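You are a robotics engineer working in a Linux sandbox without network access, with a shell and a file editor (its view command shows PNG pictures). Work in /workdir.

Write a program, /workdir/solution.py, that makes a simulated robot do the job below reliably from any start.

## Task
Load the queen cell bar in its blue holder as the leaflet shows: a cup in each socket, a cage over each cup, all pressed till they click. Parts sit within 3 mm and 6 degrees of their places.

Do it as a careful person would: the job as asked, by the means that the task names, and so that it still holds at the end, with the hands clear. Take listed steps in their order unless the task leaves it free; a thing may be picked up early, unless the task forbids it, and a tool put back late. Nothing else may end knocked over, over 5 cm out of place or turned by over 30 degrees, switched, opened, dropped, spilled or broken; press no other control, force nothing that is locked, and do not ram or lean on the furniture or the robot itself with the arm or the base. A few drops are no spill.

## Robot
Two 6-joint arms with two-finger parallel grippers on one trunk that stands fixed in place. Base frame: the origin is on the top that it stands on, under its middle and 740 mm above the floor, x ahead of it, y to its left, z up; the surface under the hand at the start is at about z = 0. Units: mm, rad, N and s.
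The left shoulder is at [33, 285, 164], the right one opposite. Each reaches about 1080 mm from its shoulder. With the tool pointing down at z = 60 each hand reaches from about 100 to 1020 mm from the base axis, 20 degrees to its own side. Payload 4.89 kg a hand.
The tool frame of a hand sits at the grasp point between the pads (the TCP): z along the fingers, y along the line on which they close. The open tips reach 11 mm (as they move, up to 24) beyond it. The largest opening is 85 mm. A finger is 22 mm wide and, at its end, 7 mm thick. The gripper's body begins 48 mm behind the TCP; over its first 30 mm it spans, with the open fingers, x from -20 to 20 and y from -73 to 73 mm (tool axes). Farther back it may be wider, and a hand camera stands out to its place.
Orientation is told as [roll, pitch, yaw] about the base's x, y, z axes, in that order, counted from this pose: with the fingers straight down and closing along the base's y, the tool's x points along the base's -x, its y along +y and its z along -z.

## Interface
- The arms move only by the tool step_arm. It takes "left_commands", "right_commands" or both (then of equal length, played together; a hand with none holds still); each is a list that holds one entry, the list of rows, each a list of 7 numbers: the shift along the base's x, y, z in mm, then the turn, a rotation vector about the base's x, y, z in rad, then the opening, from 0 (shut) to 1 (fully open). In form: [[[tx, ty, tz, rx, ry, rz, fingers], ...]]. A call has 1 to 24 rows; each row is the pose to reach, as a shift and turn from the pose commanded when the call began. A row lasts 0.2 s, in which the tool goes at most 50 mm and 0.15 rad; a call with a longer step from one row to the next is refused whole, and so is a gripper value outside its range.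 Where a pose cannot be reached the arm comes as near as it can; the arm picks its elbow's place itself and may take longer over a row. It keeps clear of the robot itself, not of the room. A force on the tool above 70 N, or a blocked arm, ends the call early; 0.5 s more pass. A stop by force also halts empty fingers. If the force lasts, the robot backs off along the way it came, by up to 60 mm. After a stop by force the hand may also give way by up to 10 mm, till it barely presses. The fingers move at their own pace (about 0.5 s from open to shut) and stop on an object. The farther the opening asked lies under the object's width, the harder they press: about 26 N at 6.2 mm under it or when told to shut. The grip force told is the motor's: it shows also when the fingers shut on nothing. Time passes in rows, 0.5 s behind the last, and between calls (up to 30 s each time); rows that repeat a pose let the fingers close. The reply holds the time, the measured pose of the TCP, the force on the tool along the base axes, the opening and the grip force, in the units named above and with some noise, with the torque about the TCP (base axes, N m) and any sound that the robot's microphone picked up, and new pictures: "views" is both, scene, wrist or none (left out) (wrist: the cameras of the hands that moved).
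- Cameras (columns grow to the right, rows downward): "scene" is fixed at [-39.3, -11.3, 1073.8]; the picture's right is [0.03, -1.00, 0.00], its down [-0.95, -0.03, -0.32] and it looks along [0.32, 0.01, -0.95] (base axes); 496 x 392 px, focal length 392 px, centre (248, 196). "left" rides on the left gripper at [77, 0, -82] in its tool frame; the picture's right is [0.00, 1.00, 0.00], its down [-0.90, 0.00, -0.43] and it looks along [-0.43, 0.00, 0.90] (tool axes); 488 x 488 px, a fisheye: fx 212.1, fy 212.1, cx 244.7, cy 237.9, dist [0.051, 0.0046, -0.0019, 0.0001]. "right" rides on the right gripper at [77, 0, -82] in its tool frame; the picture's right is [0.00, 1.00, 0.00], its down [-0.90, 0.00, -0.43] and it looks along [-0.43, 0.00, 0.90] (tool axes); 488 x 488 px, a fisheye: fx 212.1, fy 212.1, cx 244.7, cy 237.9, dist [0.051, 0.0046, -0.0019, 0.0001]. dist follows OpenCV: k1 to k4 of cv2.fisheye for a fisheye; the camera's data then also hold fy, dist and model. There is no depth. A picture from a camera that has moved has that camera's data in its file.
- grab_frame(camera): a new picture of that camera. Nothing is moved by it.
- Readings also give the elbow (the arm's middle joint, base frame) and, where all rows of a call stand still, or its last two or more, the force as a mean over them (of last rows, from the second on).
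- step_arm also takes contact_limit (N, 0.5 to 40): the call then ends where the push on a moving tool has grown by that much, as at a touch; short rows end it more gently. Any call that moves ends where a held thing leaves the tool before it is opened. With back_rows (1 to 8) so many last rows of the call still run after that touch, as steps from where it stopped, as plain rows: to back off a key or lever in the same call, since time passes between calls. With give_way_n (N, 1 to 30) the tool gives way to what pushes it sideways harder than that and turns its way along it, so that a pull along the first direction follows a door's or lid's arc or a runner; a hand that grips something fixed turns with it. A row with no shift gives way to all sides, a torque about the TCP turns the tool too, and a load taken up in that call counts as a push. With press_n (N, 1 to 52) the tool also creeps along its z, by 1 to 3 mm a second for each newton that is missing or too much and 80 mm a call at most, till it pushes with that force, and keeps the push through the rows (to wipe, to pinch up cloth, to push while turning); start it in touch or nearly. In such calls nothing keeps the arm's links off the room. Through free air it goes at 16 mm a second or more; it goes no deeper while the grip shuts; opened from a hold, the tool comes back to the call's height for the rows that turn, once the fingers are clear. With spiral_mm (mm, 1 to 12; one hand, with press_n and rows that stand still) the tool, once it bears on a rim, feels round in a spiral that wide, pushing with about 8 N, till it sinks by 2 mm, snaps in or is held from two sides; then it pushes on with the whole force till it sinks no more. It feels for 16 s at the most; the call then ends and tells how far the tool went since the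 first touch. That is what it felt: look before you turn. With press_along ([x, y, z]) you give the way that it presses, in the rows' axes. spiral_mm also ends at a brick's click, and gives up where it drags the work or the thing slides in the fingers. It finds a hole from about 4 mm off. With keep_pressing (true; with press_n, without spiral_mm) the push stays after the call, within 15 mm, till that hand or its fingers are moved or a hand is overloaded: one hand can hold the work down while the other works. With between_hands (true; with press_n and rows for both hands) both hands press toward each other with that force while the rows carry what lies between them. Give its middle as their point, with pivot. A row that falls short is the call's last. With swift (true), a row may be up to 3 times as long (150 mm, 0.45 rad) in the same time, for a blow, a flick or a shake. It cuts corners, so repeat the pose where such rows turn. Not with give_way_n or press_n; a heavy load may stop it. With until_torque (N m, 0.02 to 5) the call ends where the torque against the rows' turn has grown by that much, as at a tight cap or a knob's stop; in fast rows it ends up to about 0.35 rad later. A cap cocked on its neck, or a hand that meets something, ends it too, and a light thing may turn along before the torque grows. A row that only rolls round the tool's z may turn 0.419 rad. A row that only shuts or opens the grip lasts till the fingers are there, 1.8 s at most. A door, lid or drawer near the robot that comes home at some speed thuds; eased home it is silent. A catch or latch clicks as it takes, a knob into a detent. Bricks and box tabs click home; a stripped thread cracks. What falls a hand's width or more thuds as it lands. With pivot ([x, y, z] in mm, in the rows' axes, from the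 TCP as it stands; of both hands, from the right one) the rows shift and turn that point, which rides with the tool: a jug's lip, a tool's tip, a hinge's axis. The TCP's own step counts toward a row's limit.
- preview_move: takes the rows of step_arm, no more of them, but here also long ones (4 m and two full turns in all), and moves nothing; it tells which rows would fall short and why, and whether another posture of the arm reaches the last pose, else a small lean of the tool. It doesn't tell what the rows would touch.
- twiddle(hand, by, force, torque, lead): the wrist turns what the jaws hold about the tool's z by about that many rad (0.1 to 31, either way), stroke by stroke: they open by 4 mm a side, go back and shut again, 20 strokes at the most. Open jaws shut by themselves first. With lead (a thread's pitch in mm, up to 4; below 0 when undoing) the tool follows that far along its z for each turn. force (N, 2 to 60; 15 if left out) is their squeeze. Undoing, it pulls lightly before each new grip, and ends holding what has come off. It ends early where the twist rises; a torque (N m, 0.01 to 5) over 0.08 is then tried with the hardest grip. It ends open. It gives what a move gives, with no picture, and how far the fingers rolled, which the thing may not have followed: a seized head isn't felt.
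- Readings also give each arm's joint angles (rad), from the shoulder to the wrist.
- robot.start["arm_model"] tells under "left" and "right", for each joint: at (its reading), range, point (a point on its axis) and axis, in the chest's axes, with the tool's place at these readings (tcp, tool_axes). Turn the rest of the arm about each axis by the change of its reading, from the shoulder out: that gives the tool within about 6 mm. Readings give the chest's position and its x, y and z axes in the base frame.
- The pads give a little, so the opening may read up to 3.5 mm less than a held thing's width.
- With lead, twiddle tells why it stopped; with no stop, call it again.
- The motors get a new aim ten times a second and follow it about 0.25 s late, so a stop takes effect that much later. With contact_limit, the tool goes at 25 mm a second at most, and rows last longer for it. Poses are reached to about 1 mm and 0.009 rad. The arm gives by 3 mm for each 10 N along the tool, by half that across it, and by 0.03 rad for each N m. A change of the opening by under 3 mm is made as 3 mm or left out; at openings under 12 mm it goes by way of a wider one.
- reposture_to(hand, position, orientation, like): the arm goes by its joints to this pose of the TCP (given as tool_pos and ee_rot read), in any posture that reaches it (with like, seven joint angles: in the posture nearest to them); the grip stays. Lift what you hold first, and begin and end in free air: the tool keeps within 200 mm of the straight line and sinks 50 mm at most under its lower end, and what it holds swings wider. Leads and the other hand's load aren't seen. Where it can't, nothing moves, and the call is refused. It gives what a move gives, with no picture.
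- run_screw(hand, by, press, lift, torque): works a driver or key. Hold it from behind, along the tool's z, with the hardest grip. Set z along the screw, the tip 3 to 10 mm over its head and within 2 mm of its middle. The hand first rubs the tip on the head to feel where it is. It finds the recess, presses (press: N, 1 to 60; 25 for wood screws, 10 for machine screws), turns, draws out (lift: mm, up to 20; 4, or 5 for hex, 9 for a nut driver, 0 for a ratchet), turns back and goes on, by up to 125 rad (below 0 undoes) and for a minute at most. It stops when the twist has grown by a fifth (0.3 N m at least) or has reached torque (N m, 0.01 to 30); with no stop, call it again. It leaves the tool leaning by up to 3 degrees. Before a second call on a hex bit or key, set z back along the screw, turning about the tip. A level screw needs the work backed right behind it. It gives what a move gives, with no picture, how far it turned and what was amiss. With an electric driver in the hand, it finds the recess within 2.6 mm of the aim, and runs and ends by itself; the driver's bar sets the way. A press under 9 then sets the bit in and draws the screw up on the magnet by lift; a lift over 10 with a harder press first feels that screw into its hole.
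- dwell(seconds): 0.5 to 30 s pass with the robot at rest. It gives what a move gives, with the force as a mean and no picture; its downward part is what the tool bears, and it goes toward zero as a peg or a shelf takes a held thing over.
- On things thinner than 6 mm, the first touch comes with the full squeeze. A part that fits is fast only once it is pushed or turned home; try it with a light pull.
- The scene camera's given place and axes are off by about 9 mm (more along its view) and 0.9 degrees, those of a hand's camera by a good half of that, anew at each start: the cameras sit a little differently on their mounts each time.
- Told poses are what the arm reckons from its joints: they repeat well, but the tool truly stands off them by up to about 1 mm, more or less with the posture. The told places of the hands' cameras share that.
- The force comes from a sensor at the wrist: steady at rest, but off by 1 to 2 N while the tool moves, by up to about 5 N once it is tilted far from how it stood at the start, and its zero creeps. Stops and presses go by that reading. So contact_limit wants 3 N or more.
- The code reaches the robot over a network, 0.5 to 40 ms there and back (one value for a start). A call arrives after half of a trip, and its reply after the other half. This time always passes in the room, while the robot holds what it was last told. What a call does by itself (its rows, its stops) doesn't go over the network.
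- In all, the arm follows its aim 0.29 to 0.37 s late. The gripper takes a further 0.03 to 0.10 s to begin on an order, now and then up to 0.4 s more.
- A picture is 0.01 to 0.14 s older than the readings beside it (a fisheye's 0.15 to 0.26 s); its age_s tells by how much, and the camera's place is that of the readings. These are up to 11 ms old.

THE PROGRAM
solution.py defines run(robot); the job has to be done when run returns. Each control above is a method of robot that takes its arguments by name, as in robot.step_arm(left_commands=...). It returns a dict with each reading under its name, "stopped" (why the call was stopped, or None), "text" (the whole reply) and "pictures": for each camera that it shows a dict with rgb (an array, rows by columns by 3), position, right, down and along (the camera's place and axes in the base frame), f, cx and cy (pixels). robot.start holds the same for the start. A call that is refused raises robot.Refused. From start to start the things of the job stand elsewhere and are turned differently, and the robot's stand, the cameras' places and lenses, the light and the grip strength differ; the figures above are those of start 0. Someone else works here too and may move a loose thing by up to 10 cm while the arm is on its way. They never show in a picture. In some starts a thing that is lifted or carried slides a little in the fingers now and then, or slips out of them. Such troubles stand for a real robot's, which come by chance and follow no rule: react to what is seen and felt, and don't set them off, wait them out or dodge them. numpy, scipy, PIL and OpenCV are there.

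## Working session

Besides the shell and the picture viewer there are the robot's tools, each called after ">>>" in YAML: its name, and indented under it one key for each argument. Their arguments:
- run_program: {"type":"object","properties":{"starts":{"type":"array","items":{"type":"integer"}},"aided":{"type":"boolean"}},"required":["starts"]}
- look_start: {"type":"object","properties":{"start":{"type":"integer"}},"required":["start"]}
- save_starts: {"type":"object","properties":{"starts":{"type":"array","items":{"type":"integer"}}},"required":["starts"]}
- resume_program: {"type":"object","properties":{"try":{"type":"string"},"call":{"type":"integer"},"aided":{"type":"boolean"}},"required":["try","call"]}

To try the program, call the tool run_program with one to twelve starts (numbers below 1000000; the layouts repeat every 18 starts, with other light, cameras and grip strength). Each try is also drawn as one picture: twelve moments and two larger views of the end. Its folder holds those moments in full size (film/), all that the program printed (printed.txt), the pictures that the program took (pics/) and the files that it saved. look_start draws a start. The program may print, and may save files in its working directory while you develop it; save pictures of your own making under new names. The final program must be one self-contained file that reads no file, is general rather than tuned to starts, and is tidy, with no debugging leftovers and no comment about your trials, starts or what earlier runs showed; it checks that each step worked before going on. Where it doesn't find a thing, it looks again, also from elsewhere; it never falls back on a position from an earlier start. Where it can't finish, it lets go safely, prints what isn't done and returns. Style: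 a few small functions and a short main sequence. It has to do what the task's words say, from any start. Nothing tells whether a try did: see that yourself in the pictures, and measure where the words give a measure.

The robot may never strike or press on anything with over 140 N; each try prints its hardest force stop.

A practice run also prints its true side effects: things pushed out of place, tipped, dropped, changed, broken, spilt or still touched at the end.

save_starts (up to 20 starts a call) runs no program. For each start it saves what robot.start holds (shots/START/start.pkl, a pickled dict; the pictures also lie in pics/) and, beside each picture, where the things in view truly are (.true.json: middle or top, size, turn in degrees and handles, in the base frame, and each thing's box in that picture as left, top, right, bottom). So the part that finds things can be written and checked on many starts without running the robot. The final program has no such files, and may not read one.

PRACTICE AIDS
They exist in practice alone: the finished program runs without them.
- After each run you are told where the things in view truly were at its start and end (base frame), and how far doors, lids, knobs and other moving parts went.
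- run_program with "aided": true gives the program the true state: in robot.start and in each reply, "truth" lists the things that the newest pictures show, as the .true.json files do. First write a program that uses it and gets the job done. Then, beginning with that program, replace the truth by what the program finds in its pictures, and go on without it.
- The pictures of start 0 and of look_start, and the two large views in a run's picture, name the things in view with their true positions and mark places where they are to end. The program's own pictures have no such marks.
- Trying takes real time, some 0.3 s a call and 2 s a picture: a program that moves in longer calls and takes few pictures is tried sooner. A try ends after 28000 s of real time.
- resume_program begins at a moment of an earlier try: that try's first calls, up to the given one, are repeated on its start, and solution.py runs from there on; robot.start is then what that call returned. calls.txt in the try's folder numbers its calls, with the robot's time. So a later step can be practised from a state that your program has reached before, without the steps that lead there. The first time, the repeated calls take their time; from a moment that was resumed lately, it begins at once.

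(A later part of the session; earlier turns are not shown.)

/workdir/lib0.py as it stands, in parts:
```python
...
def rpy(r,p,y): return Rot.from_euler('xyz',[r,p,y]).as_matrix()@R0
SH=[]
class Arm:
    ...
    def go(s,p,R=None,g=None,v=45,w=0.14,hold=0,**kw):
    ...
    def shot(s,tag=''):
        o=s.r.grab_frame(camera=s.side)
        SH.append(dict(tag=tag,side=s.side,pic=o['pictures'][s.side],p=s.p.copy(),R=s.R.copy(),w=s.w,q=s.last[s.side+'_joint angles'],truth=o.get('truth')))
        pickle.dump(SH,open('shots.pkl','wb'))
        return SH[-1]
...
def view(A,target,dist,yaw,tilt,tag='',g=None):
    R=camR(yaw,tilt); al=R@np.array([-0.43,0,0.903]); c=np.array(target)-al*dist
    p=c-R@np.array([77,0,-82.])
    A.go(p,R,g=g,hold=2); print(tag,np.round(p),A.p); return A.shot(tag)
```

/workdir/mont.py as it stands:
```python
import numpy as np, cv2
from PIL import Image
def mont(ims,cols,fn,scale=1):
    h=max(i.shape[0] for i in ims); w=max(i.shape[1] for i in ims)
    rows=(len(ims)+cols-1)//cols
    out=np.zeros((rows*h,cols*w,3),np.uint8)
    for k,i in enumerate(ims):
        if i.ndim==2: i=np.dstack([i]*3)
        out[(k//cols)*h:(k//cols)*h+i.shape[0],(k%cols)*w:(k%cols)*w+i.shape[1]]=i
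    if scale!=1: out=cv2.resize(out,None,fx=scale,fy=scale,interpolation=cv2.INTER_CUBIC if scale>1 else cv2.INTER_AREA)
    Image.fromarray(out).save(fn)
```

View /workdir/v/a.png

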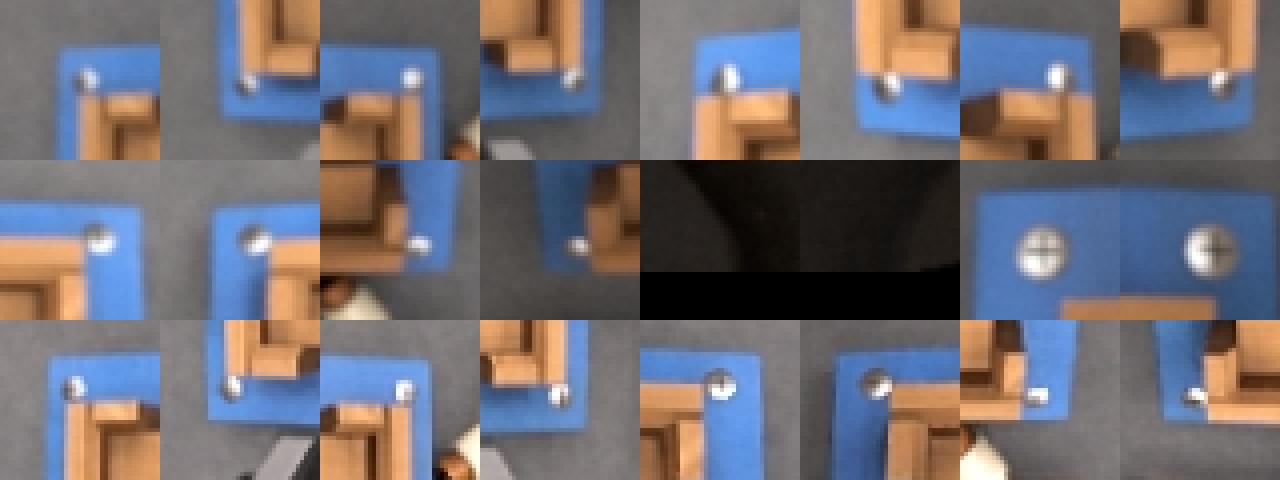

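```bash
cd /workdir; cat > geo.py <<'E'
import pickle,numpy as np,cv2,itertools
from scipy.spatial.transform import Rotation as Rot
from scipy.optimize import least_squares
from scipy import ndimage as ndi
from mont import mont
np.set_printoptions(precision=2,suppress=True,linewidth=160)
RM=np.array([[0,1,0],[-0.9023,0,-0.4311],[-0.4311,0,0.9023]]).T
def cam(s,x):
    return s['p']+s['R']@(np.array([77,0,-82.])+x[:3]), s['R']@RM@Rot.from_rotvec(np.radians(x[3:6])).as_matrix()
def proj(s,x,P):
    pos,Rc=cam(s,x); c=s['pic']
    q=(np.atleast_2d(P)-pos)@Rc; r=np.hypot(q[:,0],q[:,1])+1e-9; t=np.arctan2(r,q[:,2]); k=c['dist']
    d=t*(1+k[0]*t**2+k[1]*t**4+k[2]*t**6+k[3]*t**8)/r
    return np.c_[c['f']*d*q[:,0]+c['cx'],c['fy']*d*q[:,1]+c['cy']]
def samp(im,uv):
    return cv2.remap(im,uv[...,0].astype(np.float32),uv[...,1].astype(np.float32),cv2.INTER_CUBIC)
def box_edges(lo,hi,eye,n):
    """returns fractional coords (0..1), tangent, outward"""
    out=[]
    for a in range(3):
        b,c=[k for k in range(3) if k!=a]
        for sb,sc in itertools.product((0,1),(0,1)):
            fb=eye[b]>hi[b] if sb else eye[b]<lo[b]; fc=eye[c]>hi[c] if sc else eye[c]<lo[c]
            if fb==fc: continue
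            m=int((hi[a]-lo[a])/n)
            for t in (np.arange(m)+.5)/max(m,1):
                f=np.zeros(3); f[a]=t; f[b]=sb; f[c]=sc; T=np.eye(3)[a]; O=np.zeros(3); O[b]=2*sb-1; O[c]=2*sc-1
                out.append((f,T,O))
    return [np.array(k) for k in zip(*out)]
def Rz(a): return Rot.from_euler('z',a,degrees=True).as_matrix()
def overlay(s,x,segs,crop=None,sc=3,col=(255,0,255)):
    im=cv2.resize(s['pic']['rgb'],None,fx=sc,fy=sc,interpolation=cv2.INTER_CUBIC).copy()
    for P in segs:
        uv=(proj(s,x,P)+.5)*sc-.5
        cv2.polylines(im,[np.round(uv*16).astype(np.int32)],False,col,1,cv2.LINE_AA,4)
    if crop is not None:
        u,v=(proj(s,x,crop[0])[0]*sc).astype(int); h=crop[1]
        im=np.pad(im,((h,h),(h,h),(0,0)))[max(v,0):max(v,0)+2*h,max(u,0):max(u,0)+2*h]
    return im
def wire(lo,hi,R,t):
    segs=[]
    for a in range(3):
        b,c=[k for k in range(3) if k!=a]
        for sb,sc in itertools.product((0,1),(0,1)):
            P=np.zeros((12,3)); P[:,a]=np.linspace(lo[a],hi[a],12); P[:,b]=(lo,hi)[sb][b]; P[:,c]=(lo,hi)[sc][c]; segs.append(P@R.T+t)
    return segs
def ortho(s,x,c,size,res=0.25,R=np.eye(3)):
    g=np.arange(-size,size,res)+res/2; A,B=np.meshgrid(g,g)
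    P=np.stack([-B,-A,0*A],-1).reshape(-1,3)@R.T+c
    return samp(s['pic']['rgb'],proj(s,x,P).reshape(*A.shape,2))
E
cat > fit_holder.py <<'E'
from geo import *
S=pickle.load(open('geo0.pkl','rb'))
def boxes(g):
    return [([-g[0],-g[1],0],[g[0],g[1],g[2]],1)]+[([-g[3],sg*g[4]-g[5],g[2]],[g[3],sg*g[4]+g[5],g[6]],-1) for sg in(-1,1)]
for side in('left','right'):
    V=[s for s in S if s['side']==side and s['tag'] in('holder','endL','endR')]
    x=np.r_[np.zeros(6),340,90,0,0, 42,148,12,15,42,6,24]
    for rng in(10,5,3,2,2):
        obs=[]
        for s in V:
            im=s['pic']['rgb'].astype(np.float32); F=im[...,2]-im[...,0]
            R=Rz(x[8]); t=np.r_[x[6:8],x[9]]; eye=R.T@(cam(s,x)[0]-t)
            for k,(lo,hi,sg) in enumerate(boxes(x[10:])):
                lo=np.array(lo);hi=np.array(hi); f,T,O=box_edges(lo,hi,eye,5)
                P=(lo+f*(hi-lo))@R.T+t; uv=proj(s,x,P); d=proj(s,x,P+T@R.T*.1)-uv; n=np.c_[-d[:,1],d[:,0]]; n/=np.linalg.norm(n,axis=1)[:,None]
                n*=np.sign(((proj(s,x,P+O@R.T*.1)-uv)*n).sum(1))[:,None]
                ts=np.arange(-rng-2,rng+2.01,.25); pr=samp(F,uv[:,None]+ts[None,:,None]*n[:,None])*sg
                gr=-ndi.gaussian_filter1d(pr,2,axis=1,order=1)*4; j=gr[:,8:-8].argmax(1)+8; I=np.arange(len(j))
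                a,b,c=gr[I,j-1],gr[I,j],gr[I,j+1]; off=ts[j]+.25*np.clip(.5*(a-c)/(a-2*b+c-1e-6),-1,1)
                ok=(b>20)&(j>8)&(j<len(ts)-9)&(np.hypot(uv[:,0]-244,uv[:,1]-240)<225)&((uv[:,1]<275)|((abs(uv[:,0]-245)<60)&(uv[:,1]<370)))
                if k==0: ok&=(f[:,2]==1)&(abs(pr[I,j+8])<25)
                obs.append((s,k,f[ok],uv[ok]+off[ok,None]*n[ok],n[ok]))
        def res(x):
            R=Rz(x[8]); t=np.r_[x[6:8],x[9]]; B=boxes(x[10:]); out=[[x[9]*10],x[:3]/20,x[3:6]/2]
            for s,k,f,uv,n in obs:
                lo,hi=np.array(B[k][0]),np.array(B[k][1])
                if len(f): out.append(((proj(s,x,(lo+f*(hi-lo))@R.T+t)-uv)*n).sum(1))
            return np.concatenate(out)
        r=least_squares(res,x,loss='cauchy',f_scale=rng/5); x=r.x
        print(side,len(r.fun),np.median(abs(r.fun)).round(3),x)
    pickle.dump(x,open(f'cal_{side}.pkl','wb'))
E
python3 fit_holder.py
```

```text
left 1827 0.172 [ -0.14  -1.48   4.29  -0.14  -0.21   0.06 340.39  90.44   0.09  -0.    44.89 149.71  11.97  17.84  40.15   7.58  22.53]
left 1924 0.168 [ -0.08  -1.46   4.17  -0.14  -0.21   0.05 340.4   90.45   0.09   0.    44.88 149.68  12.15  17.9   40.16   7.64  22.49]
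left 1929 0.167 [ -0.08  -1.46   4.17  -0.14  -0.21   0.05 340.4   90.45   0.09   0.    44.88 149.69  12.13  17.91  40.16   7.64  22.5 ]
left 1930 0.167 [ -0.08  -1.44   4.15  -0.14  -0.22   0.05 340.41  90.45   0.1   -0.    44.89 149.7   12.12  17.91  40.16   7.65  22.48]
left 1926 0.168 [ -0.08  -1.44   4.15  -0.15  -0.22   0.05 340.41  90.45   0.1   -0.    44.89 149.7   12.1   17.91  40.16   7.64  22.49]
right 1202 0.148 [ -2.64   3.09   2.78  -0.43  -0.16  -0.3  338.94  90.17  -0.04   0.    45.09 150.29  11.23  17.79  40.46   7.44  22.38]
right 1276 0.138 [ -2.77   3.14   2.91  -0.4   -0.18  -0.28 338.93  90.16  -0.07  -0.    45.03 150.25  11.3   17.96  40.46   7.58  21.76]
right 1308 0.136 [ -2.69   3.22   2.79  -0.41  -0.19  -0.22 338.94  90.16  -0.13   0.    45.07 150.38  11.25  17.99  40.5    7.58  21.71]
right 1307 0.131 [ -2.65   3.26   2.7   -0.41  -0.2   -0.2  338.94  90.17  -0.16  -0.    45.11 150.5   11.19  18.01  40.53   7.59  21.67]
right 1308 0.132 [ -2.65   3.26   2.68  -0.41  -0.21  -0.2  338.93  90.17  -0.16  -0.    45.12 150.5   11.18  18.01  40.53   7.59  21.68]
```

```bash
cd /workdir; cat > m1.py <<'E'
from geo import *
S=pickle.load(open('geo0.pkl','rb')); X={k:pickle.load(open(f'cal_{k}.pkl','rb')) for k in('left','right')}
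ims=[]
H=38
for i,sg in((10,1),(11,1),(14,1),(13,-1),(12,-1),(8,-1)):
    s=S[i]; x=X[s['side']]; R=Rz(x[8]+(0 if sg>0 else 180)); t=np.r_[x[6:8],0]
    segs=wire([-18,96,12],[18,120,22],R,t)+wire([-26,121,12],[26,129,H],R,t)+wire([19,109,12],[26,121,H],R,t)+wire([-26,109,12],[-19,121,H],R,t)
    ims.append(overlay(s,x,segs,(R@[0,115,25]+t,240),sc=6 if i in(10,11,14,12) else 6))
mont(ims,3,'v/a.png')
E
python3 m1.py
```

```text
(no output)
```

View /workdir/v/a.png

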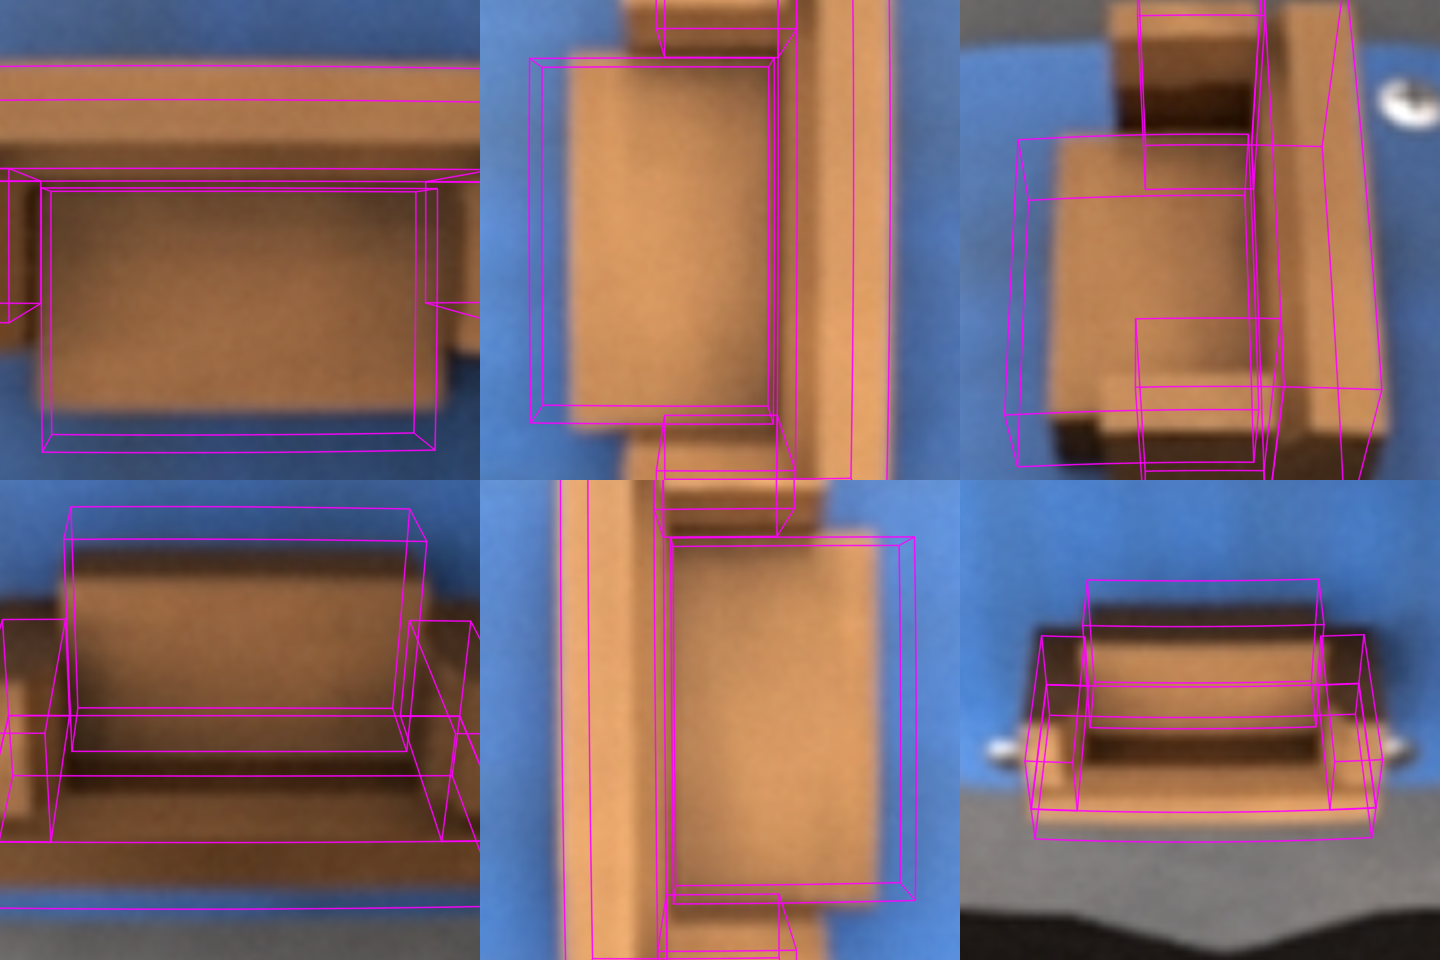

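```bash
cd /workdir; cat > m2.py <<'E'
from geo import *
S=pickle.load(open('geo0.pkl','rb')); X={k:pickle.load(open(f'cal_{k}.pkl','rb')) for k in('left','right')}
def grid(im,size,step=5):
    im=im.copy(); n=im.shape[0]
    for k in np.arange(-size//step*step,size+1,step):
        p=int((k+size)/(2*size)*n); L=14 if k%10==0 else 7
        cv2.line(im,(p,0),(p,L),(0,255,255),1);cv2.line(im,(0,p),(L,p),(0,255,255),1)
    return im
ims=[]
for i,c,sz,a in((14,[430,204,8.5],24,4),(15,[209,130,14],48,-30),(16,[154,147,23],24,-2),(16,[155,192,23],24,-2)):
    s=S[i]; ims.append(grid(ortho(s,X[s['side']],np.array(c),sz,sz/240,Rz(a)),sz))
ims.append(cv2.resize(S[28]['pic']['rgb'][60:180,95:215],None,fx=4,fy=4,interpolation=cv2.INTER_CUBIC))
ims.append(cv2.resize(S[14]['pic']['rgb'][0:120,0:120] if 0 else S[15]['pic']['rgb'][60:180,260:380],None,fx=4,fy=4,interpolation=cv2.INTER_CUBIC))
mont(ims,3,'v/a.png')
E
python3 m2.py
```

```text
(no output)
```

View /workdir/v/a.png

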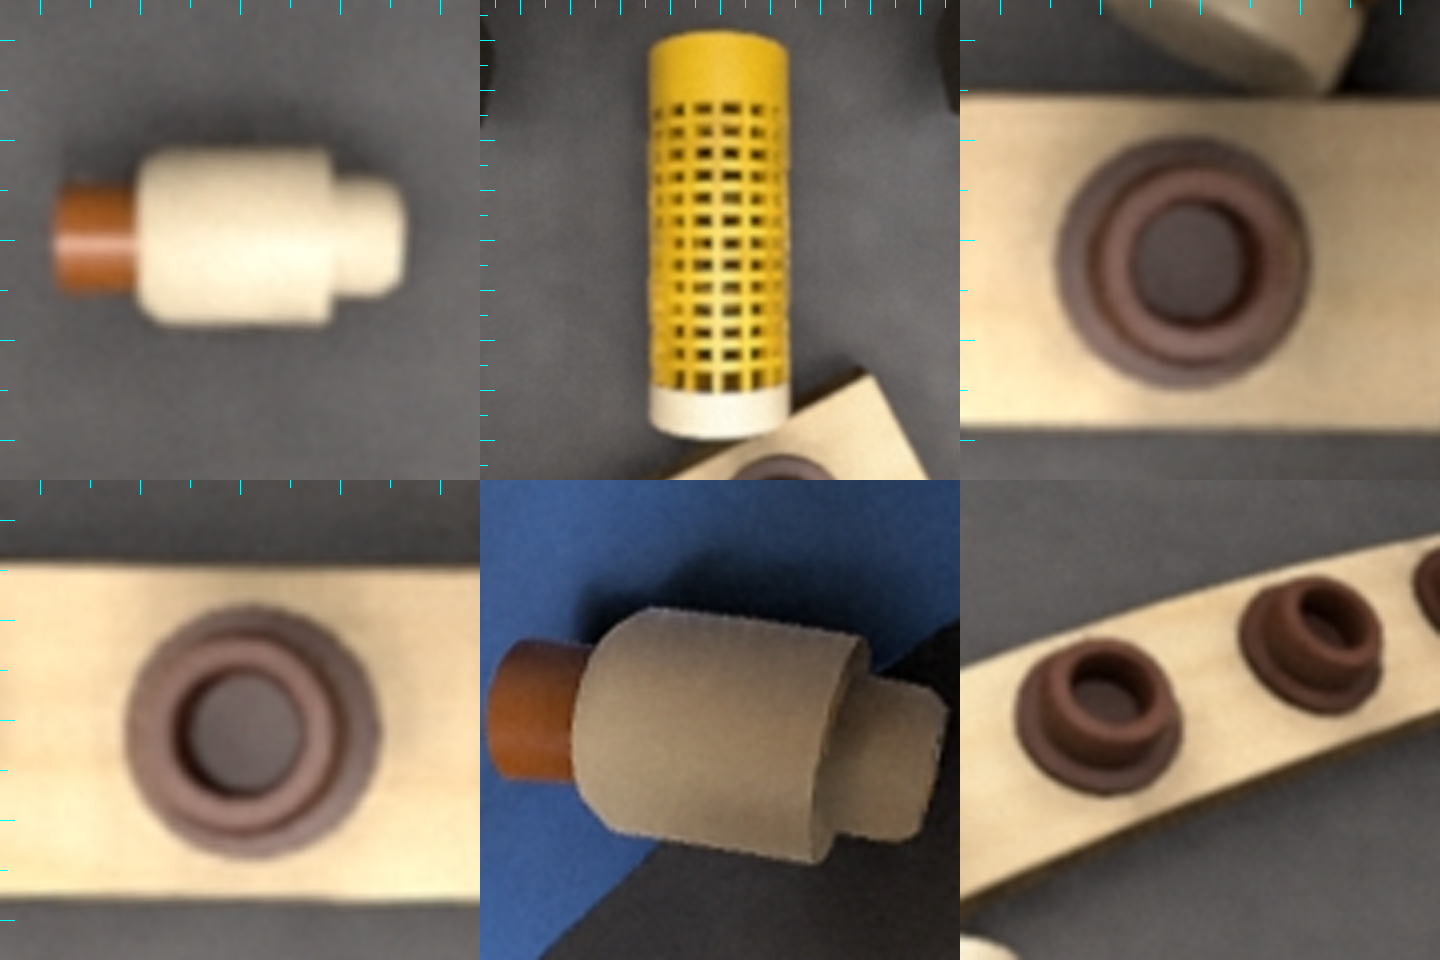

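```bash
cd /workdir
cat lib0.py > solution.py; cat >> solution.py <<'E'
import cv2
def blue_centre():
    pts=[]
    for s in SH:
        c=s['pic']; im=c['rgb'].astype(float); m=(im[...,2]-im[...,0])/(im[...,2]+im[...,0]+20)>0.25
        v,u=np.nonzero(m)
        if len(u)==0: continue
        xy=cv2.fisheye.undistortPoints(np.c_[u,v].astype(float)[None],np.array([[c['f'],0,c['cx']],[0,c['fy'],c['cy']],[0,0,1]]),c['dist'])[0]
        d=np.c_[xy,np.ones(len(u))]@np.array([c['right'],c['down'],c['along']]); P=c['position']+d*((12-c['position'][2])/d[:,2])[:,None]
        pts.append(P[(P[:,0]>200)&(P[:,0]<420)&(abs(P[:,1])<300)])
    P=np.vstack(pts); return (np.percentile(P,2,axis=0)+np.percentile(P,98,axis=0))/2
def run(robot):
    L=Arm(robot,'left'); Rr=Arm(robot,'right')
    L.go([450,L.p[1],330]); L.go([450,380,300])
    for A,sg,ys in((Rr,-1,(-330,-90)),(L,1,(380,140))):
        for x,y in((487,ys[0]),(310,ys[0]),(267,ys[1]),(487,ys[1])):
            A.go([x,y,218],rpy(0,0,0),hold=1); A.shot('survey')
        if sg<0: A.go([450,-480,330])
    H=blue_centre(); print(H)
    for A,sg in((L,1),(Rr,-1)):
        A.go([H[0]+60,H[1],200])
        for yaw,dist,dy in[(0,190,0),(-sg*1.57,190,-60*sg),(0,270,0),(sg*1.57,190,60*sg)]:
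            view(A,H+[0,dy,0],dist,yaw,0.25,'holder')
        A.go([H[0]+60,H[1],200],rpy(0,0,0))
        if sg>0:
            t=A.p+[0,0,-30]
            for k in range(5):
                A.go(t,rpy(0,0,0)); print('fix',np.round(A.p-t,2),A.last['left_ee_rot'])
        A.go([450,sg*480,330])
E
```

```text
(no output)
```

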